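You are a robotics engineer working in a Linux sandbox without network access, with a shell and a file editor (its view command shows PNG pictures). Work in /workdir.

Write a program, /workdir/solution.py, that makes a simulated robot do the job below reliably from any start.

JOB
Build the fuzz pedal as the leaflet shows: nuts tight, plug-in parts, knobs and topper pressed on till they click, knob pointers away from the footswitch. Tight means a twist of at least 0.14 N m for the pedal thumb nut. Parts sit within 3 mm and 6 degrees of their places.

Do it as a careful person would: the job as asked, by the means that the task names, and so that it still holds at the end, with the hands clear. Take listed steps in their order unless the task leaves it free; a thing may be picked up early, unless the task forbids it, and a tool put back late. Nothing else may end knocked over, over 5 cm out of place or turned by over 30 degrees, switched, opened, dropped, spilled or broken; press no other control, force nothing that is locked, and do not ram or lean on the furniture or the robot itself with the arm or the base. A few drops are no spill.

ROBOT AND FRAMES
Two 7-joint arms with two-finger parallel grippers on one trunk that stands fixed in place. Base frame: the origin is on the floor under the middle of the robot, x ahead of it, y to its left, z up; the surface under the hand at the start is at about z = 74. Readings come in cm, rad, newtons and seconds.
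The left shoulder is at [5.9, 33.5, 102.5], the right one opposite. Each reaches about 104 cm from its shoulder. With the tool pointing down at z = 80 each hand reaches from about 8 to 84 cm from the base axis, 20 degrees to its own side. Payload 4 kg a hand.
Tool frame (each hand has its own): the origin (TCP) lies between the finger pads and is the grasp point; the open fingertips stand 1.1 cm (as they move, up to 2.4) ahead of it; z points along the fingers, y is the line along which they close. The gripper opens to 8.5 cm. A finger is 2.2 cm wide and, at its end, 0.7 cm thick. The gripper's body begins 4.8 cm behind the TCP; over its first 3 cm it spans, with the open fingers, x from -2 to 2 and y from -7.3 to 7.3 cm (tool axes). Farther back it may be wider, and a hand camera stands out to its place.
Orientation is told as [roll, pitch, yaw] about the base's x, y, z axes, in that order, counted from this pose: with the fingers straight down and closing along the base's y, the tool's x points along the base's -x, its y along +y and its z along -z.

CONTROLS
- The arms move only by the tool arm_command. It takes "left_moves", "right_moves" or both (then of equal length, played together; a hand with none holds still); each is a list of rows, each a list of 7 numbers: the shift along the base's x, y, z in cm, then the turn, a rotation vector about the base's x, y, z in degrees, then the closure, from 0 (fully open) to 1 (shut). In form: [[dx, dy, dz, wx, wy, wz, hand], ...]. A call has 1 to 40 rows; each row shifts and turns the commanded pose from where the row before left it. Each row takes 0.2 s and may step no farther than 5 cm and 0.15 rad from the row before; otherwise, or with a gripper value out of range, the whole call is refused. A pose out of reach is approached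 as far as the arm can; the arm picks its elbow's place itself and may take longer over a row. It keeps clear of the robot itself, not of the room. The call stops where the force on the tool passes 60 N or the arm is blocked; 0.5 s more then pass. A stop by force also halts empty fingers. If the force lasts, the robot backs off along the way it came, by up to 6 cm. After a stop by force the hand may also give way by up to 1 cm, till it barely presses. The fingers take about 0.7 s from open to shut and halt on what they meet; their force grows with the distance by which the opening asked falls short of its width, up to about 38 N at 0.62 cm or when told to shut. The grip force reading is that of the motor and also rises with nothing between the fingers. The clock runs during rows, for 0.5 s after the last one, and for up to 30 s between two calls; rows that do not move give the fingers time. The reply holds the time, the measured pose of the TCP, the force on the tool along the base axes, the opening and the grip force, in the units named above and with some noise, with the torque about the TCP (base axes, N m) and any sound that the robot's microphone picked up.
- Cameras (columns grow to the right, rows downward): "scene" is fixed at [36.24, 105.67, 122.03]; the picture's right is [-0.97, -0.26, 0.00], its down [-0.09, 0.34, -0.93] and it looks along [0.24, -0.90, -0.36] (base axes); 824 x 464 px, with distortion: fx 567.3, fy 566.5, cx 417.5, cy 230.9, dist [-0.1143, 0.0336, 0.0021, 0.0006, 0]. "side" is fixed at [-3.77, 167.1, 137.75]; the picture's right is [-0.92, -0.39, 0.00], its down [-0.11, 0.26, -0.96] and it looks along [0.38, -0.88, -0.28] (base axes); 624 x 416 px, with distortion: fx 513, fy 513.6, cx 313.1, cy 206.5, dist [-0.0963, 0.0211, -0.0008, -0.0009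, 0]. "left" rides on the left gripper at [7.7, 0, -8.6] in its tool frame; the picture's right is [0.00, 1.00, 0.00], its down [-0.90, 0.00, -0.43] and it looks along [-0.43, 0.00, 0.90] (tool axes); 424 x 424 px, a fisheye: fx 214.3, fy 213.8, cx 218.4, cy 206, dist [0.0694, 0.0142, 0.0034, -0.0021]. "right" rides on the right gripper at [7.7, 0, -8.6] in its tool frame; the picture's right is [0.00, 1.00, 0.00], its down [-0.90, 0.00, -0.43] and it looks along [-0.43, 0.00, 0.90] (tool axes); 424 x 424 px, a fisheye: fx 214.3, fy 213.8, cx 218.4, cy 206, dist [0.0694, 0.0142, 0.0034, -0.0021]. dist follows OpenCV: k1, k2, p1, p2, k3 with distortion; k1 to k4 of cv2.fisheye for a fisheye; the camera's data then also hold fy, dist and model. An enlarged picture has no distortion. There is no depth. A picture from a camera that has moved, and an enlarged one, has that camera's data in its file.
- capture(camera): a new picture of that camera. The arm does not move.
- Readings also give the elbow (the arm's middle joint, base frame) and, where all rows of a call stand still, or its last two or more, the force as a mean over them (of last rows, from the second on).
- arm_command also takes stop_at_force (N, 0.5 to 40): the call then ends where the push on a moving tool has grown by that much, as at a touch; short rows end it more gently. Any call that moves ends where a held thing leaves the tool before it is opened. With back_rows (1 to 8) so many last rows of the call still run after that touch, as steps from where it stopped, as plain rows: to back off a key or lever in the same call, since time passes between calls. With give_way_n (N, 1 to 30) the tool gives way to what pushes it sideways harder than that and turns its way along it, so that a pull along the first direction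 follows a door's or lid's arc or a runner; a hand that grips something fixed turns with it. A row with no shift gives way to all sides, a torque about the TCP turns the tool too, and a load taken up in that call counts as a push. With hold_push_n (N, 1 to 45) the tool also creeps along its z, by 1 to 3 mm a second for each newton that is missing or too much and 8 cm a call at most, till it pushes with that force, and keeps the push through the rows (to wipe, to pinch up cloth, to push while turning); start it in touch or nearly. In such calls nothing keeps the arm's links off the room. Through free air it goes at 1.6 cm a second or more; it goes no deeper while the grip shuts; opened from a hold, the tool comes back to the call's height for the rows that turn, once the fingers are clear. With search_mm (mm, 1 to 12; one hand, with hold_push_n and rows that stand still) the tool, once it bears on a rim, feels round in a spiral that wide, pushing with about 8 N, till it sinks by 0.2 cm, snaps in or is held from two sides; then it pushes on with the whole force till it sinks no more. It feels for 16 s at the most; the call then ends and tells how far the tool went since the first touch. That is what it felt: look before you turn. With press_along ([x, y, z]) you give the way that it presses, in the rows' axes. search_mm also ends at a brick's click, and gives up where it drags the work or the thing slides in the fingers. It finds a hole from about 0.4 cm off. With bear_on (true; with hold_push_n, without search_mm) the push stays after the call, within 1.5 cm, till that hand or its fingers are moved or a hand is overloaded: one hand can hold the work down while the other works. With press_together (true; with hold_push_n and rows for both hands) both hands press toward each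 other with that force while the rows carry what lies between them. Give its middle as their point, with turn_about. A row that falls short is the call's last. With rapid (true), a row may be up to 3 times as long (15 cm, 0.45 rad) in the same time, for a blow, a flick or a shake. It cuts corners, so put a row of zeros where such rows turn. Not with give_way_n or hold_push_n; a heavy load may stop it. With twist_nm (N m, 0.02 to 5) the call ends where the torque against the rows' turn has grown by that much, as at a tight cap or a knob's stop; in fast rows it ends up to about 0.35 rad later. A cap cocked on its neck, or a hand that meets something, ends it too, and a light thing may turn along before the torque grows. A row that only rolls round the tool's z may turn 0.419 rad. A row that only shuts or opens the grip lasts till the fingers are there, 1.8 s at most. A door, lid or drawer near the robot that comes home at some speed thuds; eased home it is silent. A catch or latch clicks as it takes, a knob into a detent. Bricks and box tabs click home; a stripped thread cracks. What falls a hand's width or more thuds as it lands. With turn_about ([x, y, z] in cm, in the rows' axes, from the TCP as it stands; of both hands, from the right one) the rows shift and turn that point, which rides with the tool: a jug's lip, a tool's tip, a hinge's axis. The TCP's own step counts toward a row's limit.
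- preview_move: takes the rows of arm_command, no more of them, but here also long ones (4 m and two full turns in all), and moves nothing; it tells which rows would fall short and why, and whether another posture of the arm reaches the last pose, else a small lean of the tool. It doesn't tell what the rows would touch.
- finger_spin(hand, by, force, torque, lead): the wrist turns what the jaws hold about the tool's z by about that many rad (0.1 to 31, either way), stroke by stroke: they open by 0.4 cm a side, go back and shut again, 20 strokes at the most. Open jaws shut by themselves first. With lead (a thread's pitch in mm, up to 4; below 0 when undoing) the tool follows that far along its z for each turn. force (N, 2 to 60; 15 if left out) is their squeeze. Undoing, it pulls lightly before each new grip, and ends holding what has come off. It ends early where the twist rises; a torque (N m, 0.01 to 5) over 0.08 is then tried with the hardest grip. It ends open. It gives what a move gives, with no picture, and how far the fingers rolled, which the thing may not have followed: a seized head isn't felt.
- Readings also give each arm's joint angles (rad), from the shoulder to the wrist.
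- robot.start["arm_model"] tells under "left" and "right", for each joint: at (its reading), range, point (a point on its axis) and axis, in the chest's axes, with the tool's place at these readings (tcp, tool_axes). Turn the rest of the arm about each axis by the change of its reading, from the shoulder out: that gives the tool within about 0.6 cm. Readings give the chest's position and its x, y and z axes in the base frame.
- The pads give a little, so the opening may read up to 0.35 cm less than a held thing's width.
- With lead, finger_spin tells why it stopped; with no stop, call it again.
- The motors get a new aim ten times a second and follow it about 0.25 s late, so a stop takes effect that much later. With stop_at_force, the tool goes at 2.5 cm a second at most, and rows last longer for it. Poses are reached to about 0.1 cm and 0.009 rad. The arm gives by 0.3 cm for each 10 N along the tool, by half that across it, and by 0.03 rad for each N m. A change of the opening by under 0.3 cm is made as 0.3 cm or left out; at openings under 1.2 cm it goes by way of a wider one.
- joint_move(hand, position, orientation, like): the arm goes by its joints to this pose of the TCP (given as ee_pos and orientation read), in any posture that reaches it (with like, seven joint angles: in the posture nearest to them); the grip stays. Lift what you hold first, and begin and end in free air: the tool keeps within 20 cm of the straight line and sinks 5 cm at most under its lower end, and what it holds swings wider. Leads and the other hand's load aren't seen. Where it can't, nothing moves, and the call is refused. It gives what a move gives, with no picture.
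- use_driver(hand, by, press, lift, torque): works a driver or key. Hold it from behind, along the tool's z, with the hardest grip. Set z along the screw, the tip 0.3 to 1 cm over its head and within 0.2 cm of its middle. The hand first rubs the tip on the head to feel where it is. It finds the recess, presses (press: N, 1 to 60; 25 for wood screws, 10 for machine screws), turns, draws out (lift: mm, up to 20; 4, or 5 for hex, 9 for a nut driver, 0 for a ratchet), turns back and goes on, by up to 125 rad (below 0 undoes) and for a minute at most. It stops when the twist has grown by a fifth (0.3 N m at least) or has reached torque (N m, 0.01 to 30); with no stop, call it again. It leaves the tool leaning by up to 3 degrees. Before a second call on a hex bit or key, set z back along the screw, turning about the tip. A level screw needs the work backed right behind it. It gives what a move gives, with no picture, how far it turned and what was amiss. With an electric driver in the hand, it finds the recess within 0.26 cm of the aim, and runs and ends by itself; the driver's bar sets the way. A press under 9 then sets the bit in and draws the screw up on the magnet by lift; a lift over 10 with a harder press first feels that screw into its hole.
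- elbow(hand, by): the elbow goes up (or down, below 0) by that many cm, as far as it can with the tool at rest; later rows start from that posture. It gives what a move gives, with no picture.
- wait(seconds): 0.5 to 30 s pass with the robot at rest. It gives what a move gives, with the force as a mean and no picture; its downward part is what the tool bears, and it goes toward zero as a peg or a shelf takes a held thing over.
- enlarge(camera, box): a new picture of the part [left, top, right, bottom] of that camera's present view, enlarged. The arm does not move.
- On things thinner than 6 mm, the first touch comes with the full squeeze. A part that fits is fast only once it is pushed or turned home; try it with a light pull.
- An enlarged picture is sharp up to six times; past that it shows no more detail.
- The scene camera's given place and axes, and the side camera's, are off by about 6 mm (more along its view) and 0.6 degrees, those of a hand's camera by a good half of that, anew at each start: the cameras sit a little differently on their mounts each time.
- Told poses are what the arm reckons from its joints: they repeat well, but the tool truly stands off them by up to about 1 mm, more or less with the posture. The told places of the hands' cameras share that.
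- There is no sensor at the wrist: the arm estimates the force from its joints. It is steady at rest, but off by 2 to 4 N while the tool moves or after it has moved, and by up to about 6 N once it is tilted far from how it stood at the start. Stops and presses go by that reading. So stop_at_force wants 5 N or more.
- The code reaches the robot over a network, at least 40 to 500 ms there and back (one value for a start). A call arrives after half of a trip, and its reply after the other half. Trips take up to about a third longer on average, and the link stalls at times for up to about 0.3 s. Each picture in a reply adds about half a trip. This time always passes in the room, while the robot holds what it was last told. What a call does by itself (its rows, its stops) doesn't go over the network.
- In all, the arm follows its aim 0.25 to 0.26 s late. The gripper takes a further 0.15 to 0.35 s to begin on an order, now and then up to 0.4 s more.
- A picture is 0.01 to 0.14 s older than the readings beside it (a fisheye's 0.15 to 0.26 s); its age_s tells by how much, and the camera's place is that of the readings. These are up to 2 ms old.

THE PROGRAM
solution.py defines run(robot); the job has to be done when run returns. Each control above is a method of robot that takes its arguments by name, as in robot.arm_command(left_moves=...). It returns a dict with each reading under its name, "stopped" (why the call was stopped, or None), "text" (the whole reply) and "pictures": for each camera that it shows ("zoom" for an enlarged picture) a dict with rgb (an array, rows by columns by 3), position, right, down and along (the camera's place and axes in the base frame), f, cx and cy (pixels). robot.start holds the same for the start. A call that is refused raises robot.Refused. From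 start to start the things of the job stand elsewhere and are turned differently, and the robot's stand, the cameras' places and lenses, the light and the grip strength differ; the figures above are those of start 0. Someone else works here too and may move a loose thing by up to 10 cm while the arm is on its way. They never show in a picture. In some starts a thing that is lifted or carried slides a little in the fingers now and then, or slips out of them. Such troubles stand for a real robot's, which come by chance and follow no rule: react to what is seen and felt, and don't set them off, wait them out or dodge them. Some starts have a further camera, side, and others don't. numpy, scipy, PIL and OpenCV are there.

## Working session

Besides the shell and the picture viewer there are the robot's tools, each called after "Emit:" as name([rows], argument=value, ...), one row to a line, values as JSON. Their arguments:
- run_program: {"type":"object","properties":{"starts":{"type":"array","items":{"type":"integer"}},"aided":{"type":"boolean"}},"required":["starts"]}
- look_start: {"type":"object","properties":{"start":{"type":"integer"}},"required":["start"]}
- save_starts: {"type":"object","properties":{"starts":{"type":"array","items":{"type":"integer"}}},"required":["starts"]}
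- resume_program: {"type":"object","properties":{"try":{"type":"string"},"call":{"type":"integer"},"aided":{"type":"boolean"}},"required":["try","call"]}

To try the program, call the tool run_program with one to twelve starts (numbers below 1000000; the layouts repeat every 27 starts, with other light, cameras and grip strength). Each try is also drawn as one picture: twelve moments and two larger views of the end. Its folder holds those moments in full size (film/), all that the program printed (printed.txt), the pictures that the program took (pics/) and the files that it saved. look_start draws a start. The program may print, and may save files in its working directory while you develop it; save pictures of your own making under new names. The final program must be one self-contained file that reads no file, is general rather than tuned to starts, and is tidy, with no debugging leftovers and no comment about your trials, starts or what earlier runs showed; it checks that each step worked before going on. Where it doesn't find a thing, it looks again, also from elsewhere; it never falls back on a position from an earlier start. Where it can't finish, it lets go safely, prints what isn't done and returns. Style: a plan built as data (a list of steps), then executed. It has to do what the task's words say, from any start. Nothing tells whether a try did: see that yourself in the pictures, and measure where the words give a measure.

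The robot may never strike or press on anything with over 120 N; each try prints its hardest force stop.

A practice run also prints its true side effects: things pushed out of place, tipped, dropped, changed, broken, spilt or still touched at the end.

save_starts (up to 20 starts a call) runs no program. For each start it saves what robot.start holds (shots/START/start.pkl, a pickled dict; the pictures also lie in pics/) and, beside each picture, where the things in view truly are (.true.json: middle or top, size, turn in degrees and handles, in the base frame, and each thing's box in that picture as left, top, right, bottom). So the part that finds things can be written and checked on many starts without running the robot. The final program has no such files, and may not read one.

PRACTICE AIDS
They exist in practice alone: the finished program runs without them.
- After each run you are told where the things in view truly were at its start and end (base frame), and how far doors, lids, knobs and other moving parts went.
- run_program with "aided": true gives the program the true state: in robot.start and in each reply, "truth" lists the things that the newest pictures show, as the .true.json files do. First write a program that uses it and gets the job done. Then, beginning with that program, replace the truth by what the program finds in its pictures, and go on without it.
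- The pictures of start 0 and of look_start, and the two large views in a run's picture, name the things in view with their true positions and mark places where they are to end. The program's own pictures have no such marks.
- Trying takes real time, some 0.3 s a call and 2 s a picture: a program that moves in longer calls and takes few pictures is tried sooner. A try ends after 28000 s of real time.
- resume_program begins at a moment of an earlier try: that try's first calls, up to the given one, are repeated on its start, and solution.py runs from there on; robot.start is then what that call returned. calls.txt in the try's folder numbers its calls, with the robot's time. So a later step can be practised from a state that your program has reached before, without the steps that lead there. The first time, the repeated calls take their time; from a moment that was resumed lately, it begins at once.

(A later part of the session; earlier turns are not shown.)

```bash
cd /workdir && ls && wc -l src/*.py
```

```text
anch.pkl
build.py
d1.py
d2.py
dv.py
e1.py
e2.py
e3.py
e4.py
e5.py
explib.py
g.py
kin.py
lib.py
m1.py
m2.py
m3.py
m4.py
m5.py
mk.py
mx.py
off.py
pics
rec.py
rect.py
ref.pkl
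runs
shots
solution.py
src
start0
t1.py
t10.py
t11.py
t12.py
t13.py
t14.py
t15.py
t16.py
t17.py
t18.py
t19.py
t2.py
t20.py
t3.py
t4.py
t5.py
t6.py
t7.py
t8.py
t9.py
tile.py
truth.py
   93 src/p00_head.py
  145 src/p10_shapes.py
  161 src/p15_models.py
  172 src/p20_fit.py
  109 src/p22_recognise.py
  118 src/p24_survey.py
  229 src/p30_hands.py
  223 src/p40_bench.py
  259 src/p50_grasps.py
 1509 total
```

```bash
cd /workdir && cat src/p00_head.py src/p10_shapes.py src/p15_models.py
```

```text
"""Builds the fuzz pedal of the leaflet with two arms and their hand cameras.

Lengths are in cm and angles in rad. A pose is a 4 x 4 matrix. A part's own z points up as it
sits in the pedal; the pedal's own x points from the footswitch to the knobs.
"""
import itertools
from dataclasses import dataclass, field
from functools import cache, cached_property

import cv2
import numpy as np
from scipy import ndimage
from scipy.spatial.transform import Rotation

X, Y, Z = np.eye(3)
DEG = np.pi / 180


# ---------------------------------------------------------------------------- poses

def unit(v):
    v = np.asarray(v, float)
    return v / np.maximum(np.linalg.norm(v, axis=-1, keepdims=True), 1e-9)


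def rot(vector):
    return cv2.Rodrigues(np.asarray(vector, float))[0]


def rotvec(matrix):
    return Rotation.from_matrix(matrix[:3, :3]).as_rotvec()


def pose(position=(0, 0, 0), axes=None):
    out = np.eye(4)
    out[:3, 3] = position
    if axes is not None:
        out[:3, :3] = axes
    return out


def inv(T):
    return pose(-T[:3, :3].T @ T[:3, 3], T[:3, :3].T)


def at(T, points):
    return np.asarray(points, float) @ T[:3, :3].T + T[:3, 3]


def shifted(T, shift):
    return pose(T[:3, 3] + shift, T[:3, :3])


def turned(T, vector, about):
    R = rot(vector)
    return pose(about + R @ (T[:3, 3] - about), R @ T[:3, :3])


def angle(a, b):
    return float(np.arccos(np.clip(unit(a) @ unit(b), -1, 1)))


def turn_between(a, b):
    """The shortest turn that takes direction a to direction b, as a rotation vector."""
    axis = np.cross(a, b)
    if np.linalg.norm(axis) < 1e-8:
        axis = np.cross(a, X if abs(unit(a)[0]) < 0.9 else Y)
    return unit(axis) * angle(a, b)


def heading(yaw):
    return np.array([np.cos(yaw), np.sin(yaw), 0.0])


def yaw_of(v):
    return float(np.arctan2(v[1], v[0]))


def wrap(a):
    return (a + np.pi) % (2 * np.pi) - np.pi


def flat(v):
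    return np.array([v[0], v[1], 0.0])


def level(T):
    return pose(T[:3, 3], rot(turn_between(T[:3, 2], Z)) @ T[:3, :3])


def gap(a, b):
    return float(np.linalg.norm(a[:3, 3] - b[:3, 3]))


# ---------------------------------------------------------------------------- shapes

class Ring:
    """A circle on a face that looks up (side 1) or down (side -1)."""

    def __init__(self, radius, z, xy=(0, 0), side=1):
        self.radius, self.middle, self.side = radius, np.array([*xy, z], float), side

    def edges(self, eye, step):
        if (eye[2] - self.middle[2]) * self.side < 0.1 * np.linalg.norm(eye - self.middle):
            return []
        out, along = circle(self.radius, step)
        return [(self.middle + self.radius * out, along)]


class Stroke:
    """A straight line on a face with the given normal, or seen from all sides."""

    def __init__(self, a, b, normal=None):
        self.a, self.b, self.normal = np.array(a, float), np.array(b, float), normal

    def edges(self, eye, step):
        if self.normal is not None and unit(eye - self.a) @ self.normal < 0.1:
            return []
        return [line(self.a, self.b, step)]


class Cone:
    """An upright cylinder or blunt cone; rims tells which of (lower, upper) rim make an edge."""

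    def __init__(self, radius, z0, z1, xy=(0, 0), top=None, rims=(True, True), sides=True):
        self.radii = (radius, radius if top is None else top)
        self.z, self.xy, self.rims, self.sides = (z0, z1), np.array([*xy, 0.0]), rims, sides

    def edges(self, eye, step):
        rel = eye - self.xy
        slope = (self.radii[0] - self.radii[1]) / (self.z[1] - self.z[0])
        reach = self.radii[0] - slope * (rel[2] - self.z[0])
        found = []
        for radius, z, side, wanted in zip(self.radii, self.z, (-1, 1), self.rims):
            if wanted:
                out, along = circle(radius, step)
                seen = (out @ rel > reach) | ((rel[2] - z) * side > 0)
                found.append((self.xy + radius * out[seen] + z * Z, along[seen]))
        if self.sides and np.hypot(*rel[:2]) > abs(reach):
            for sign in (-1, 1):
                out = heading(yaw_of(rel) + sign * np.arccos(reach / np.hypot(*rel[:2])))
                found.append(line(*(self.xy + r * out + z * Z for r, z in zip(self.radii, self.z)), step))
        return found

    def hides(self, points, eye, grow):
        p, d = points - self.xy, eye - points
        radius = (max(self.radii) if grow > 0 else min(self.radii)) + grow
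        a = np.maximum((d[:, :2] ** 2).sum(1), 1e-9)
        mid = -(p[:, :2] * d[:, :2]).sum(1) / a
        square = mid ** 2 - ((p[:, :2] ** 2).sum(1) - radius ** 2) / a
        half = np.sqrt(np.maximum(square, 0))
        t = (np.array([[self.z[0] - grow], [self.z[1] + grow]]) - p[:, 2]) / (d[:, 2] + 1e-9)
        return np.maximum(np.maximum(mid - half, t.min(0)), 0) < np.minimum(np.minimum(mid + half, t.max(0)), 1)

    def skin(self, step):
        rows = []
        for s in np.linspace(0, 1, int((self.z[1] - self.z[0]) / step) + 2):
            radius = self.radii[0] + s * (self.radii[1] - self.radii[0])
            rows.append(self.xy + radius * circle(radius, step)[0] + (self.z[0] + s * (self.z[1] - self.z[0])) * Z)
        return np.concatenate(rows + [[self.xy + z * Z for z in self.z]])


class Box:
    """A block along the axes; skip names the faces (axis, end) whose edges are not looked for."""

    def __init__(self, xs, ys, zs, skip=()):
        self.ends = np.sort(np.array([xs, ys, zs], float), axis=1).T
        self.skip = skip

    def edges(self, eye, step):
        facing = [eye < self.ends[0], eye > self.ends[1]]
        found = []
        for (i, j), a, b in itertools.product([(0, 1), (0, 2), (1, 2)], (0, 1), (0, 1)):
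            if (facing[a][i] or facing[b][j]) and (i, a) not in self.skip and (j, b) not in self.skip:
                ends = self.ends.copy()
                ends[:, i], ends[:, j] = self.ends[a, i], self.ends[b, j]
                found.append(line(*ends, step))
        return found

    def hides(self, points, eye, grow):
        t = ((self.ends + [[-grow], [grow]])[:, None] - points) / (eye - points + 1e-9)
        return np.maximum(t.min(0).max(1), 0) < np.minimum(t.max(0).min(1), 1)

    def skin(self, step):
        grids = [np.linspace(a, b, int((b - a) / step) + 2) for a, b in self.ends.T]
        points = np.stack(np.meshgrid(*grids), -1).reshape(-1, 3)
        return points[np.isclose(points[:, None], self.ends).any((1, 2))]


def circle(radius, step):
    a = np.linspace(0, 2 * np.pi, max(10, int(2 * np.pi * radius / step)), endpoint=False)
    return np.stack([np.cos(a), np.sin(a), 0 * a], 1), np.stack([-np.sin(a), np.cos(a), 0 * a], 1)


def line(a, b, step):
    length = np.linalg.norm(b - a)
    count = max(1, int(length / max(step, np.sqrt(length * step) / 4)))
    s = (np.arange(count) + 0.5) / count
    return a + s[:, None] * (b - a), np.tile((b - a) / length, (count, 1))


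class Shape:
    """Solids that have edges and hide things, marks that only have edges, and plain bulk.

    Hints are edges whose place is known only roughly.
    """

    def __init__(self, solids=(), marks=(), bulk=(), hints=(), step=0.1):
        self.drawn, self.solid, self.hints, self.step = [*solids, *marks], [*solids, *bulk], list(hints), step

    @cached_property
    def skin(self):
        return np.concatenate([solid.skin(0.35) for solid in self.solid])

    @cached_property
    def corners(self):
        """For each solid, points whose hull it is."""
        return [solid.skin(0.3 if isinstance(solid, Cone) else 99) for solid in self.solid]

    @cached_property
    def radius(self):
        return float(np.linalg.norm(self.skin, axis=1).max())

    def hides(self, points, eye, grow):
        hidden = np.zeros(len(points), bool)
        for solid in self.solid:
            hidden |= solid.hides(points, eye, grow)
        return hidden

    def edges(self, eye, rough=False):
        items, step = (self.drawn + self.hints, 2 * self.step) if rough else (self.drawn, self.step)
        found = [e for item in items for e in item.edges(eye, step)]
        if not found:
            return np.zeros((0, 3)), np.zeros((0, 3))
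        points, along = (np.concatenate(column) for column in zip(*found))
        seen = ~self.hides(points, eye, -0.015)
        return points[seen], along[seen]


# ---------------------------------------------------------------------------- the gripper

PAD_HALF = 1.1
FULL_OPENING = 8.53


def tip_of(opening):
    """How far the fingertips stand ahead of the TCP; they swing on links 5.75 cm long."""
    return float(np.sqrt(5.75 ** 2 - (opening / 2 - 0.57) ** 2) - 3.3)


def gripper_boxes(opening):
    tip, inner = tip_of(opening), opening / 2
    boxes = [Box((-2, 2), (-4.2, 4.2), (-4.8, -10)), Box((-3.8, 3.8), (-3.8, 3.8), (-9.8, -20)),
             Box((-5.6, -3), (-1.7, 1.7), (-8, -12.2)), Box((6, 8.8), (-1.4, 1.4), (-8.4, -12)),
             Box((3, 9.8), (-1.4, 1.4), (-9.6, -13)), Box((0, 7.7), (-4.6, 4.6), (-13.8, -17)),
             Box((-4.8, 4.8), (-4.8, 4.8), (-20, -36))]
    for s in (-1, 1):
        boxes += [Box((-PAD_HALF, PAD_HALF), (s * inner, s * (inner + 0.68)), (tip, tip - 3.8)),
                  Box((-0.85, 0.85), (s * (inner + 0.6), s * (inner + 1.35)), (tip - 0.65, tip - 3.8)),
                  Box((-1.4, 1.4), (s * (inner + 0.1), s * (inner + 2.2)), (tip - 3.7, tip - 5)),
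                  Box((-1.7, 1.7), (s * (inner + 0.1), s * (inner + 3.5)), (tip - 4.4, tip - 6.5)),
                  Box((-2, 2), (s * min(inner + 0.05, 1.5), s * (6.4 + opening / 8)), (tip - 6, -10))]
    return boxes


def gripper_shape(opening):
    shape = Shape()
    shape.solid = gripper_boxes(opening)[7:] + gripper_boxes(opening)[:1]
    return shape



def pad_marks(opening):
    """The lines of the two finger pads that the hand's camera sees."""
    tip, marks = tip_of(opening), []
    for s in (-1, 1):
        y = s * opening / 2
        marks += [Stroke((x, y + s * d, tip - 3.6), (x, y + s * d, tip - 0.7)) for x, d in ((1.1, 0.149), (1.1, 0.657), (-1.1, 0))]
        marks += [Stroke((1.1, y + s * 0.25, tip - 3.747), (1.1, y + s * 0.6, tip - 3.747)),
                  Stroke((1, y + s * 0.05, tip - 0.194), (1, y + s * 0.55, tip - 0.194))]
    return Shape(marks=marks, step=0.015)


# ---------------------------------------------------------------------------- the parts

POSTS = [(7, 5), (7, -5), (-7, 5), (-7, -5)]
POTS = [(3.6, 3.4), (3.6, 0), (3.6, -3.4)]
SOCKETS = [(0.6, 4.2), (0.6, -4.2)]
MODULE_SOCKET, CRADLE, FOOTSWITCH = (0.6, 0), (-2.6, 0), (-5.8, 0)
BOARD_TOP, FACE_TOP, POST_TOP = 1.36, 4.2, 5.3
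UNDERSIDE = [(2, 0)]


@dataclass(eq=False)
class Kind:
    """A sort of part. same lists the half turns that leave it as it was; round ones also spin freely."""
    name: str
    shape: Shape
    colours: tuple
    same: tuple = ()
    round: bool = False


def spacer_shape():
    return Shape([Cone(0.7, -0.6, 0.6)], [Ring(0.3, 0.6), Ring(0.3, -0.6, side=-1)])


def nut_shape():
    return Shape([Cone(1.035, -0.3, 0.6), Cone(0.645, -0.6, -0.3, rims=(True, False))],
                 [Ring(0.28, 0.6), Ring(0.28, -0.6, side=-1)])


def transistor_shape():
    legs = [Stroke((*xy, -0.68), (*xy, -1.08)) for xy in 0.2 * circle(0.2, 1)[0][::2, :2]]
    return Shape([Cone(0.45, -0.49, 0.575, rims=(False, True)), Cone(0.51, -0.6, -0.49, sides=False)],
                 hints=legs, step=0.06)


def module_shape():
    pins = [Stroke((0, y, -0.7), (0, y, -1.12)) for y in np.linspace(-0.7, 0.7, 8)]
    return Shape([Box((-0.59, 0.59), (-1.09, 1.09), (-0.64, 0.64))], hints=pins, step=0.08)


def battery_shape():
    band = []
    for y, s in itertools.product((-0.65, 0.65), (-1, 1)):
        band += [Stroke((-1.2, y, s * 0.85), (1.2, y, s * 0.85), s * Z), Stroke((s * 1.3, y, -0.75), (s * 1.3, y, 0.75), s * X)]
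    return Shape([Box((-1.265, 1.265), (-2.37, 2.37), (-0.815, 0.815))], band)


def knob_shape():
    return Shape([Cone(1.08, -0.9, 0.88, top=0.97)], [Ring(0.33, -0.9, side=-1)])


def base_shape():
    posts = [Cone(0.24, 0.3, 5.15, xy, rims=(False, False)) for xy in POSTS]
    return Shape([Box((-8.5, 8.5), (-6.5, 6.5), (-0.3, 0), UNDERSIDE)] + posts,
                 bulk=[Cone(0.2, 5.1, POST_TOP, xy) for xy in POSTS], step=0.12)


def board_shape():
    (m, _), (c, _), (f, _), z = MODULE_SOCKET, CRADLE, FOOTSWITCH, BOARD_TOP
    solids = [Box((-8.1, 8.1), (-6.1, 6.1), (z - 0.16, z), UNDERSIDE), Box((f - 0.9, f + 0.9), (-0.9, 0.9), (z, z + 1.8)),
              Box((m - 0.6, m + 0.6), (-1.1, 1.1), (z, z + 0.6), UNDERSIDE),
              Cone(0.5, z + 3.4, z + 4.4, FOOTSWITCH, rims=(False, False))]
    solids += [Cone(0.6, z, z + 0.6, xy, rims=(False, True), sides=False) for xy in SOCKETS]
    solids += [Cone(0.85, z, z + 1.3, xy, rims=(False, True), sides=False) for xy in POTS]
    solids += [Cone(0.3, z + 3.1, z + 4.15, xy, rims=(False, False)) for xy in POTS]
    marks = [Ring(0.3, z, xy) for xy in POSTS] + [Ring(0.3, z + 0.6, xy) for xy in SOCKETS]
    bulk = [Cone(0.35, z + 1.3, z + 3.1, xy) for xy in POTS] + [Cone(0.6, z + 1.8, z + 3.4, FOOTSWITCH)]
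    for s in (-1, 1):
        bulk += [Box((c - 1.6, c + 1.6), (s * 2.5, s * 2.7), (z, z + 0.6))]
        bulk += [Box((c + t * 1.4, c + t * 1.6), (s * 0.8, s * 2.7), (z, z + 0.6)) for t in (-1, 1)]
    return Shape(solids, marks, bulk, step=0.12)


def frame_shape():
    walls, marks = [], []
    for s in (-1, 1):
        walls += [Box((-8.5, 8.5), (s * 6.25, s * 6.5), (0, 4)), Box((s * 8.25, s * 8.5), (-6.5, 6.5), (0, 4)),
                  Box((-1.8, 1.8), (s * 6.5, s * 6.75), (1.3, 2.7))]
        for x, y, z, inward in ((8.5, 6.5, 4, 0), (8.25, 6.25, 4, 0), (8.5, 6.5, 0, -1), (8.25, 6.25, 0, 1)):
            marks += [Stroke((-x, s * y, z), (x, s * y, z), -s * inward * Y if inward else Z),
                      Stroke((s * x, -y, z), (s * x, y, z), -s * inward * X if inward else Z)]
    return Shape(marks=marks, bulk=walls, step=0.12)


def face_shape():
    z = FACE_TOP
    holes = [Ring(0.3, z, xy) for xy in POSTS] + [Ring(0.45, z, xy) for xy in POTS] + [Ring(0.7, z, FOOTSWITCH)]
    handle = [Box((0.15, 0.85), (-3.8, 3.8), (z + 1.7, z + 2.4))] + [Cone(0.35, z, z + 1.7, (0.5, y)) for y in (-3.5, 3.5)]
    return Shape([Box((-8.5, 8.5), (-6.5, 6.5), (z - 0.2, z), UNDERSIDE)], holes, handle, step=0.12)


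SPACER = Kind("spacer", spacer_shape(), ("pale",), (X,), True)
NUT = Kind("thumb nut", nut_shape(), ("gold",), (), True)
TRANSISTOR = Kind("transistor", transistor_shape(), (), (), True)
MODULE = Kind("module", module_shape(), ("red",), (Z,))
BATTERY = Kind("battery", battery_shape(), ("gold", "dark"), (X, Y, Z))
TOPPER = Kind("topper", Shape([Cone(1.25, -0.6, 0.6, top=1.12)], [Ring(0.54, -0.6, side=-1)]), (), (), True)
BLACK_KNOB, TEAL_KNOB, RED_KNOB = (Kind(f"{name} knob", knob_shape(), (colour,), (), True)
                                   for name, colour in (("black", "dark"), ("teal", "teal"), ("red", "red")))
BASE = Kind("base", base_shape(), ("dark",), (Z,))
BOARD = Kind("circuit board", board_shape(), ("green",))
FRAME = Kind("wall frame", frame_shape(), ("orange",), (Z,))
FACE = Kind("face plate", face_shape(), ("pale",))
HOLDER = Kind("holder", Shape([Box((-1.5, 1.5), (-6.3, 6.3), (0, 0.8), UNDERSIDE)], step=0.12), ("dark",), (Z,))
RESTS = Kind("rests", Shape(bulk=[Box((-8.6, 8.6), (-4.2, 4.2), (0, 0.95))]), ())
MAT = Kind("mat", Shape(bulk=[Box((-16, 16), (-38, 38), (-1.1, 0))]), ("blue",))
KNOBS = [BLACK_KNOB, TEAL_KNOB, RED_KNOB]
SMALL_KINDS = [SPACER, NUT, *KNOBS, TOPPER, TRANSISTOR, MODULE, BATTERY]

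# The big parts: half their length and width, and the height of their origin over the mat as they lie ready.
PLATES = {BASE: ((8.5, 6.5), 1.0), BOARD: ((8.1, 6.1), 1.07 - BOARD_TOP), FRAME: ((8.5, 6.5), 0.0),
          FACE: ((8.5, 6.5), 1.2 - FACE_TOP), HOLDER: ((1.5, 6.3), 0.0)}

# Pins and legs, as corner points, and how far the axis of a tapered part dips when it lies on its side.
PRONGS = {TRANSISTOR: [Cone(0.27, -1.1, -0.6).skin(0.3)], MODULE: [Box((-0.2, 0.2), (-0.78, 0.78), (-1.15, -0.64)).skin(0.3)]}
TAPER = {TOPPER: 0.108, **{knob: 0.06 for knob in KNOBS}}
```

```bash
cd /workdir && cat src/p20_fit.py src/p22_recognise.py src/p24_survey.py
```

```text
# ---------------------------------------------------------------------------- fitting shapes to pictures

class View:
    """An enlarged picture of a hand camera, with the poses of the camera and the tool."""

    def __init__(self, picture, camera, tool, opening):
        self.rgb, self.camera, self.tool, self.opening = picture["rgb"], camera, tool, opening
        self.f, self.centre = picture["f"], np.array([picture["cx"], picture["cy"]])
        self.size = np.array(self.rgb.shape[1::-1])
        self.image = cv2.GaussianBlur(np.sqrt(self.rgb.astype(np.float32) + 8) * 20, (0, 0), 0.9)
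        self.screens = [(gripper_shape(opening), tool)]
        self.edge_maps = {}

    @property
    def eye(self):
        return self.camera[:3, 3]

    def pixels(self, points):
        p = (points - self.eye) @ self.camera[:3, :3]
        return self.f * p[..., :2] / np.maximum(p[..., 2:], 0.1) + self.centre

    def rays(self, pixels):
        p = (np.asarray(pixels, float) - self.centre) / self.f
        return unit(np.concatenate([p, np.ones_like(p[..., :1])], -1) @ self.camera[:3, :3].T)

    def on_level(self, pixels, z):
        d = self.rays(pixels)
        return self.eye + d * (z - self.eye[2]) / d[..., 2:]

    def sample(self, pixels, image=None):
        grid = np.asarray(pixels, np.float32).reshape(len(pixels), -1, 2)
        out = cv2.remap(self.image if image is None else image, grid, None, cv2.INTER_LINEAR,
                        borderMode=cv2.BORDER_REPLICATE)
        return out.reshape(*pixels.shape[:-1], -1)

    def shows(self, points, margin=4):
        uv = self.pixels(points)
        seen = ((uv > margin) & (uv < self.size - margin)).all(-1)
        for shape, T in self.screens:
            back = inv(T)
            seen &= ~shape.hides(at(back, points), at(back, self.eye), 0.04)
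        return seen

    def outline(self, shape, T, rough=False):
        """The shape's visible edge points: in space, in the picture, and their normals in the picture."""
        points, along = shape.edges(at(inv(T), self.eye), rough)
        points, along = at(T, points), along @ T[:3, :3].T
        uv = self.pixels(points)
        tangent = self.pixels(points + 0.01 * along) - uv
        seen = self.shows(points)
        return points[seen], uv[seen], unit(tangent[seen] @ [[0, 1], [-1, 0]])

    def find_edges(self, uv, normals, reach):
        """For each point, how far along its normal the likeliest edge lies, and its contrast."""
        steps = np.arange(-int(reach) - 2, int(reach) + 3.0)
        tangents = normals @ [[0, 1], [-1, 0]]
        strip = uv[:, None] + steps[:, None] * normals[:, None]
        profile = sum(self.sample(strip + s * tangents[:, None]) for s in (-1.5, 0, 1.5)) / 3
        slope = np.linalg.norm(profile[:, 2:] - profile[:, :-2], axis=2) / 2
        mid, before, after = slope[:, 1:-1], slope[:, :-2], slope[:, 2:]
        peak = (mid >= before) & (mid > after)
        worth = peak * mid / (mid + 2 * FAINT) * np.exp(-(steps[2:-2] / reach) ** 2)
        rows, best = np.arange(len(uv)), worth.argmax(1)
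        m, b, a = mid[rows, best], before[rows, best], after[rows, best]
        offset = steps[2:-2][best] + np.clip((a - b) / (4 * m - 2 * a - 2 * b + 1e-6), -0.5, 0.5)
        return offset, m * peak[rows, best]

    def edge_map(self, radius):
        """For eight directions of the normal, how firm an edge lies within radius pixels of each pixel."""
        radius = int(np.clip(round(radius), 1, 12))
        if radius not in self.edge_maps:
            gx, gy = (cv2.Sobel(self.image, cv2.CV_32F, *order, scale=1 / 8) for order in ((1, 0), (0, 1)))
            xx, xy, yy = (cv2.blur((a * b).sum(2), (3, 3)) for a, b in ((gx, gx), (gx, gy), (gy, gy)))
            disc = cv2.getStructuringElement(cv2.MORPH_ELLIPSE, (radius | 1, radius | 1))
            layers = []
            for a in np.arange(8) * np.pi / 4:
                lead = np.maximum((xx - yy) * np.cos(a) + 2 * xy * np.sin(a) - 0.3 * (xx + yy), 0) / 0.7
                firm = cv2.dilate(firmness(np.sqrt(lead)).astype(np.float32), disc)
                layers.append(255 * cv2.GaussianBlur(firm, (0, 0), radius / 2))
            self.edge_maps = {radius: np.array(layers, np.uint8)}
        return self.edge_maps[radius]

    def motion(self, points, normals):
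        """How many pixels each point goes along its normal for a shift by 1 cm along x, y and z."""
        p = (points - self.eye) @ self.camera[:3, :3]
        inward = -(normals * p[:, :2]).sum(1, keepdims=True) / p[:, 2:]
        return self.f / p[:, 2:] * np.concatenate([normals, inward], 1) @ self.camera[:3, :3].T


FAINT = 4.0


@dataclass
class Fit:
    pose: np.ndarray
    score: float
    points: int


def firmness(contrast):
    return contrast ** 2 / (contrast ** 2 + FAINT ** 2)


def match(view, shape, T, reach):
    """Edge matches of a shape in a view: points, their motion, their misses in pixels, their weights."""
    points, uv, normals = view.outline(shape, T)
    if not len(points):
        return points, points, np.zeros(0), np.zeros(0)
    miss, contrast = view.find_edges(uv, normals, reach)
    return points, view.motion(points, normals), miss, firmness(contrast)


def fit(views, shape, T, reach=0.2, slack=(1, 1, 1, 1, 1, 1), prior=None):
    """Moves the shape till its edges lie on the pictures' edges.

    reach is how far off (cm) it may be at first; slack is how far it may differ from the prior
    along and about x, y and z. A list of shapes gives one for each view.
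    """
    shapes = shape if isinstance(shape, list) else [shape] * len(views)
    prior = T if prior is None else prior
    scale = np.mean([v.f / np.linalg.norm(v.eye - T[:3, 3]) for v in views])
    stiffness = np.diag(16 / np.square(slack))
    for pixels in np.geomspace(max(reach * scale, 3), 2, 7):
        points, motion, miss, firm = map(np.concatenate, zip(*(match(*p, T, pixels) for p in zip(views, shapes))))
        J = np.concatenate([motion, np.cross(points - T[:3, 3], motion)], 1)
        off = np.concatenate([prior[:3, 3] - T[:3, 3], rotvec(prior[:3, :3] @ T[:3, :3].T)])
        step = np.zeros(6)
        for width in (0.6, 0.4, 0.3):
            weight = firm / (1 + ((miss - J @ step) / max(width * pixels, 0.8)) ** 2) ** 2
            H = J.T @ (J * weight[:, None]) + stiffness
            step = np.linalg.solve(H, J.T @ (weight * miss) + stiffness @ off)
        T = pose(T[:3, 3] + step[:3], rot(step[3:]) @ T[:3, :3])
    return Fit(T, *agreement(views, shapes, T))


def agreement(views, shapes, T):
    """The share of the visible edge points that lie on an edge, and how many are visible."""
    shapes = shapes if isinstance(shapes, list) else [shapes] * len(views)
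    _, _, miss, firm = map(np.concatenate, zip(*(match(*p, T, 3) for p in zip(views, shapes))))
    return float((firm * np.exp(-(miss / 1.8) ** 2)).sum() / max(len(miss), 1)), len(miss)



def lattice(xy, z, step):
    """Shifts of up to xy sideways and z upward or downward."""
    ranges = [np.arange(-int(r / step), int(r / step) + 1) * step for r in (xy, xy, z)]
    return np.stack(np.meshgrid(*ranges), -1).reshape(-1, 3)


def scan(views, shape, poses, shifts, tolerance):
    """Tries each pose with each shift; gives for each pose its best score and place, the best first."""
    shapes = shape if isinstance(shape, list) else [shape] * len(views)
    middle = poses[0][:3, 3]
    tables = []
    for view in views:
        moves = np.round(view.pixels(middle + shifts) - view.pixels(middle)).astype(int).clip(-200, 200)
        pad = int(abs(moves).max())
        edges = np.pad(view.edge_map(tolerance * view.f / np.linalg.norm(view.eye - middle)), ((0, 0), (pad, pad), (pad, pad)))
        moves, which = np.unique(moves @ [1, edges.shape[2]], return_inverse=True)
        tables.append((edges, pad, moves, which))
    found = []
    for T in poses:
        total, count = np.zeros(len(shifts)), 4
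        for view, shape, (edges, pad, moves, which) in zip(views, shapes, tables):
            _, uv, normals = view.outline(shape, T, rough=True)
            layer = np.round(np.arctan2(normals[:, 1], normals[:, 0]) * 8 / np.pi).astype(int) % 8
            index = np.ravel_multi_index((layer, *(np.round(uv).astype(int) + pad).T[::-1]), edges.shape)
            total += edges.ravel()[index[:, None] + moves].sum(0, dtype=np.uint32)[which]
            count += len(uv)
        found.append((total.max() / count / 255, shifted(T, shifts[total.argmax()])))
    return sorted(found, key=lambda entry: -entry[0])


# ---------------------------------------------------------------------------- telling what a thing is

def colour_masks(rgb):
    hsv = cv2.cvtColor(np.atleast_3d(rgb).astype(np.float32).reshape(len(rgb), -1, 3) / 255, cv2.COLOR_RGB2HSV)
    hue, rich, bright = np.moveaxis(hsv.reshape(rgb.shape), -1, 0)

    def hues(low, high):
        return (hue - low) % 360 < high - low

    return {"red": hues(-25, 12) & (rich > 0.42), "orange": hues(0, 27) & (rich > 0.48),
            "gold": hues(25, 75) & ((rich > 0.6) | (bright > 0.93) & (hue > 44)),
            "wood": hues(20, 50) & (rich > 0.27) & (rich < 0.68), "green": hues(95, 160) & (rich > 0.25),
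            "teal": hues(155, 194) & (rich > 0.3), "blue": hues(194, 230) & (rich > 0.27),
            "pale": (rich < 0.27) & (bright > 0.45), "dark": (bright < 0.2) | (rich < 0.27) & (bright < 0.5)}


def colour_share(views, kind, T):
    """How much of a part's outline is filled with its own colours."""
    if not kind.colours:
        return 1.0
    shares = []
    for view in views:
        points = at(T, 0.8 * kind.shape.skin)
        points = points[view.shows(points)]
        if len(points):
            masks = colour_masks(view.sample(view.pixels(points), view.rgb))
            shares.append(np.any([masks[c] for c in kind.colours], 0).mean())
    return float(np.mean(shares)) if shares else 0.0


def attitudes(kind):
    """Ways to be turned, some 18 degrees apart, leaving out those that look the same."""
    found = []
    for tilt in np.arange(0, 91 if kind.same and kind.round else 181, 18) * DEG:
        yaws = np.linspace(0, 2 * np.pi, max(1, round(22 * np.sin(tilt))), endpoint=False)
        rolls = [0] if kind.round else np.arange(0, 180, 18) * DEG
        if tilt < 91 * DEG or len(kind.same) < 2:
            found += [rot(yaw * Z) @ rot(tilt * Y) @ rot(roll * Z) for yaw in yaws for roll in rolls]
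    return found


def pointer_of(views, T):
    """The turn of a knob's white pointer about the knob's axis, or None if it is not seen."""
    yaws = np.arange(0, 360, 1.5) * DEG
    spokes = np.linspace(0.3, 0.85, 8)[:, None] * np.array([heading(yaw) for yaw in yaws])[:, None] + 0.9 * Z
    whiteness = []
    for view in views:
        points = at(T, spokes)
        facing = unit(view.eye - T[:3, 3]) @ T[:3, 2]
        if facing > 0.2 and view.shows(points.reshape(-1, 3)).mean() > 0.8:
            pale = np.quantile(view.sample(view.pixels(points)).min(2), 0.3, axis=1)
            whiteness.append(pale - ndimage.median_filter(pale, 41, mode="wrap"))
    if whiteness:
        ridge = ndimage.gaussian_filter1d(np.mean(whiteness, 0), 2.5, mode="wrap")
        if ridge.max() > 12:
            weight = np.maximum(ridge - ridge.max() / 2, 0) * (abs(wrap(yaws - yaws[ridge.argmax()])) < 0.5)
            return float(np.angle(weight @ np.exp(1j * yaws)))
    return None


def hint_share(views, kind, T):
    """How well pins, legs or a pointer show where the pose has them; a half where nothing tells."""
    if kind in KNOBS:
        return 0.5 if pointer_of(views, T) is None else 1.0
    hints = Shape(bulk=kind.shape.solid, hints=kind.shape.hints, step=0.03)
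    if sum(len(view.outline(hints, T, rough=True)[0]) for view in views) < 20:
        return 0.5
    return scan(views, hints, [T], np.zeros((1, 3)), 0.1)[0][0]


def settle(views, kind, T, reach=0.2):
    """Fits a small part from a rough pose; the score also counts its hints and colours."""
    slack = (1, 1, 1, 0.5, 0.5, 0.5)
    result = fit(views, kind.shape, fit(views, kind.shape, T, reach, slack).pose, 0.08, slack)
    rough = scan(views, kind.shape, [result.pose], np.zeros((1, 3)), 0.07)[0][0]
    result.score = (result.score + rough) / 2 * (0.85 + 0.3 * hint_share(views, kind, result.pose))
    result.score *= min(1, 0.4 + 1.5 * colour_share(views, kind, result.pose))
    return result


def best_fit(views, kind, place):
    """The best fit of one kind of small part near a place, however it is turned."""
    size = kind.shape.radius
    step = max(0.13, 0.085 * size)
    found = scan(views, kind.shape, [pose(place, axes) for axes in attitudes(kind)], lattice(0.6 + 0.5 * size, 1.0, step), 1.25 * step)
    best = max((settle(views, kind, T, 1.5 * step) for _, T in found[:4]), key=lambda result: result.score)
    if best.score > 0.4 and len(kind.same) < 2:
        rivals = [best.pose @ pose(axes=rot(quarters * np.pi / 2 * Y)) for quarters in ((2,) if kind.round else (1, 2, 3))]
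        best = max([best] + [settle(views, kind, T, 0.15) for T in rivals], key=lambda result: result.score)
    if 0.4 < best.score < 0.72:
        nearby = [best.pose @ pose(axes=rot(turn)) for turn in lattice(11, 0 if kind.round else 11, 5) * DEG]
        found = scan(views, kind.shape, nearby, lattice(0.3, 0.5, 0.06), 0.07)
        best = max([best] + [settle(views, kind, T, 0.08) for _, T in found[:3]], key=lambda result: result.score)
    return best


def recognise(views, place, kinds):
    """The kinds that the small part near a place could be, with their fits, the likeliest first."""
    around = place + lattice(1.2, 0, 0.15)
    seen = colour_masks(np.concatenate([view.sample(view.pixels(around), view.rgb) for view in views]))
    fits = []
    for kind in kinds:
        if not kind.colours or seen[kind.colours[0]].mean() > 0.06:
            fits.append((kind, best_fit(views, kind, place)))
            if fits[-1][1].score > 0.72:
                break
    return sorted(fits, key=lambda entry: -entry[1].score)


# ---------------------------------------------------------------------------- the bench seen from above

CELL = 0.1
CORNER, EXTENT = np.array([35.0, -75.0]), (800, 1500)
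MAT_HALF, MAT_MARGIN, MAT_THICKNESS = (16, 38), 0.4, 1.1


def cells(points):
    """The row and column of the bench's maps under each point."""
    index = np.round((np.asarray(points)[..., :2] - CORNER) / CELL).astype(int)
    return index[..., 0].clip(0, EXTENT[0] - 1), index[..., 1].clip(0, EXTENT[1] - 1)


def paint(chart, points, value):
    """Fills the hull of the points on a map of the bench."""
    corners = np.round((points[:, 1::-1] - CORNER[::-1]) / CELL * 16).astype(np.int32)
    return cv2.fillConvexPoly(chart, cv2.convexHull(corners), value, cv2.LINE_8, 4)


def disc(radius):
    return cv2.getStructuringElement(cv2.MORPH_ELLIPSE, (2 * round(radius / CELL) + 1,) * 2)


class Tile:
    """One survey picture laid flat on the bench, with the places in it that stand out."""

    def __init__(self, view, middle, level):
        self.view, self.middle, self.level = view, np.array([*middle, level]), level
        rows, columns = cells([self.middle - 18, self.middle + 18])
        self.window = np.s_[rows[0]:rows[1], columns[0]:columns[1]]
        self.points = np.dstack([*(np.mgrid[self.window] * CELL + CORNER[:, None, None]),
                                 np.full(np.mgrid[self.window][0].shape, level)])
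        uv = view.pixels(self.points)
        self.seen = view.shows(self.points.reshape(-1, 3), 1).reshape(uv.shape[:2])
        self.rgb = cv2.GaussianBlur(view.sample(uv, view.rgb), (0, 0), 1)
        self.image = view.sample(uv)

    @cached_property
    def contrast(self):
        """How far each place differs from the strips of bench both along and across it, from 0 to 1."""
        small = cv2.resize(self.image, None, fx=1 / 3, fy=1 / 3, interpolation=cv2.INTER_AREA)
        backs = [cv2.resize(ndimage.median_filter(small, size), self.image.shape[1::-1]) for size in ((35, 1, 1), (1, 35, 1))]
        return np.minimum(np.min([np.linalg.norm(self.image - back, axis=2) for back in backs], 0) / 35, 1)

    def spots(self, things):
        """Small patches that stand out and have sharp edges all round, leaving out known things."""
        free = (self.seen & ~self.cover(things, 0.3)).astype(np.float32)
        gx, gy = (cv2.Sobel(self.image, cv2.CV_32F, *order, scale=1 / 8) for order in ((1, 0), (0, 1)))
        weight = free / ((gx ** 2 + gy ** 2).sum(2) + 8 ** 2)
        xx, xy, yy = (cv2.GaussianBlur((a * b).sum(2) * weight, (0, 0), 0.6 / CELL) for a, b in ((gx, gx), (gx, gy), (gy, gy)))
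        all_round = (xx + yy) / 2 - np.hypot((xx - yy) / 2, xy)
        strength = np.sqrt(cv2.GaussianBlur(self.contrast * free, (0, 0), 0.45 / CELL)) * np.minimum(all_round / 0.16, 1)
        peaks = (strength >= cv2.dilate(strength, disc(0.9))) & (strength > 0.12)
        return [(float(strength[tuple(index)]), self.points[tuple(index)]) for index in np.argwhere(peaks)]

    def cover(self, things, margin):
        """Where the things hide the bench in this picture."""
        chart, eye = np.zeros(EXTENT, np.uint8), self.view.eye
        for thing in things:
            for corners in thing.kind.shape.corners:
                rays = at(thing.pose, corners) - eye
                paint(chart, eye + rays * (self.level - eye[2]) / rays[:, 2:], 1)
        return cv2.dilate(chart[self.window], disc(margin)) > 0


def mosaic(tiles):
    """A map of the bench in colour, each place from the tile nearest to it, and which tile that is."""
    rgb, source, nearest = np.zeros((*EXTENT, 3), np.uint8), np.full(EXTENT, -1, np.int8), np.full(EXTENT, 99, np.float32)
    for number, tile in enumerate(tiles):
        distance = np.linalg.norm(tile.points - tile.middle, axis=2)
        better = tile.seen & (distance <= nearest[tile.window])
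        rgb[tile.window][better], nearest[tile.window][better] = tile.rgb[better], distance[better]
        source[tile.window][better] = number
    return rgb, source


def best_patch(mask, half, yaws, hollow=False):
    """The place and turn at which a rectangle best covers a mask and no more, and how well."""
    coarse = 4
    mask = cv2.resize(mask.astype(np.float32), None, fx=1 / coarse, fy=1 / coarse, interpolation=cv2.INTER_AREA)
    steps = np.arange(-int(np.hypot(*half) / CELL / coarse) - 5, int(np.hypot(*half) / CELL / coarse) + 6) * CELL * coarse
    grid, best = np.stack(np.meshgrid(steps, steps, indexing="ij"), -1), (-1, None)
    for yaw in yaws:
        outside = (abs(grid @ rot(yaw * Z)[:2, :2]) - half).max(-1)
        inner, outer = (abs(outside + 0.2) < 0.8, abs(outside - 2) < 0.7) if hollow else (outside < 0, abs(outside - 0.8) < 0.6)
        score = cv2.filter2D(mask, -1, (inner / inner.sum() - outer / outer.sum()).astype(np.float32),
                             borderType=cv2.BORDER_CONSTANT)
        if score.max() > best[0]:
            place = CORNER + (np.add(np.unravel_index(score.argmax(), score.shape), 0.375)) * coarse * CELL
            best = (float(score.max()), pose([*place, 0], rot(yaw * Z)))
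    return best


def find_plate(views, kind, T, shift=1.2, turn=6 * DEG, either_way=False):
    """Fits one of the big parts, which lies level somewhere near T."""
    views = [v for v in views if len(v.outline(kind.shape, T)[0]) > 20]
    if not views:
        return Fit(T, 0.0, 0)
    yaws = np.linspace(-turn, turn, 2 * int(turn / (1.2 * DEG)) + 1)
    fits = []
    for flip in (0, np.pi) if either_way and not kind.same else (0,):
        poses = [pose(T[:3, 3], rot((flip + yaw) * Z) @ T[:3, :3]) for yaw in yaws]
        start = scan(views, kind.shape, poses, lattice(shift, 0, 0.1), 0.22)[0][1]
        slack = (1, 1, 0.3, 0.01, 0.01, 0.2)
        fits.append(fit(views, kind.shape, fit(views, kind.shape, start, 0.4, slack).pose, 0.12, slack))
    return max(fits, key=lambda result: result.score)


def find_mat(tiles, masks, level):
    half = np.subtract(MAT_HALF, MAT_MARGIN)
    _, T = best_patch(masks["blue"], half, np.arange(-20, 21, 2) * DEG)
    corners = [(*(half * s), 0) for s in ((1, 1), (1, -1), (-1, -1), (-1, 1))]
    border = Shape(marks=[Stroke(a, b) for a, b in zip(corners, np.roll(corners, 1, 0))], step=0.5)
    T, views = shifted(T, level * Z), [tile.view for tile in tiles]
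    start = scan(views, border, [turned(T, a * DEG * Z, T[:3, 3]) for a in np.arange(-1.5, 1.6, 0.25)], lattice(1.2, 0, 0.1), 0.15)
    return fit(views, border, start[0][1], 0.2, (1, 1, 0.05, 0.001, 0.001, 0.1))
```

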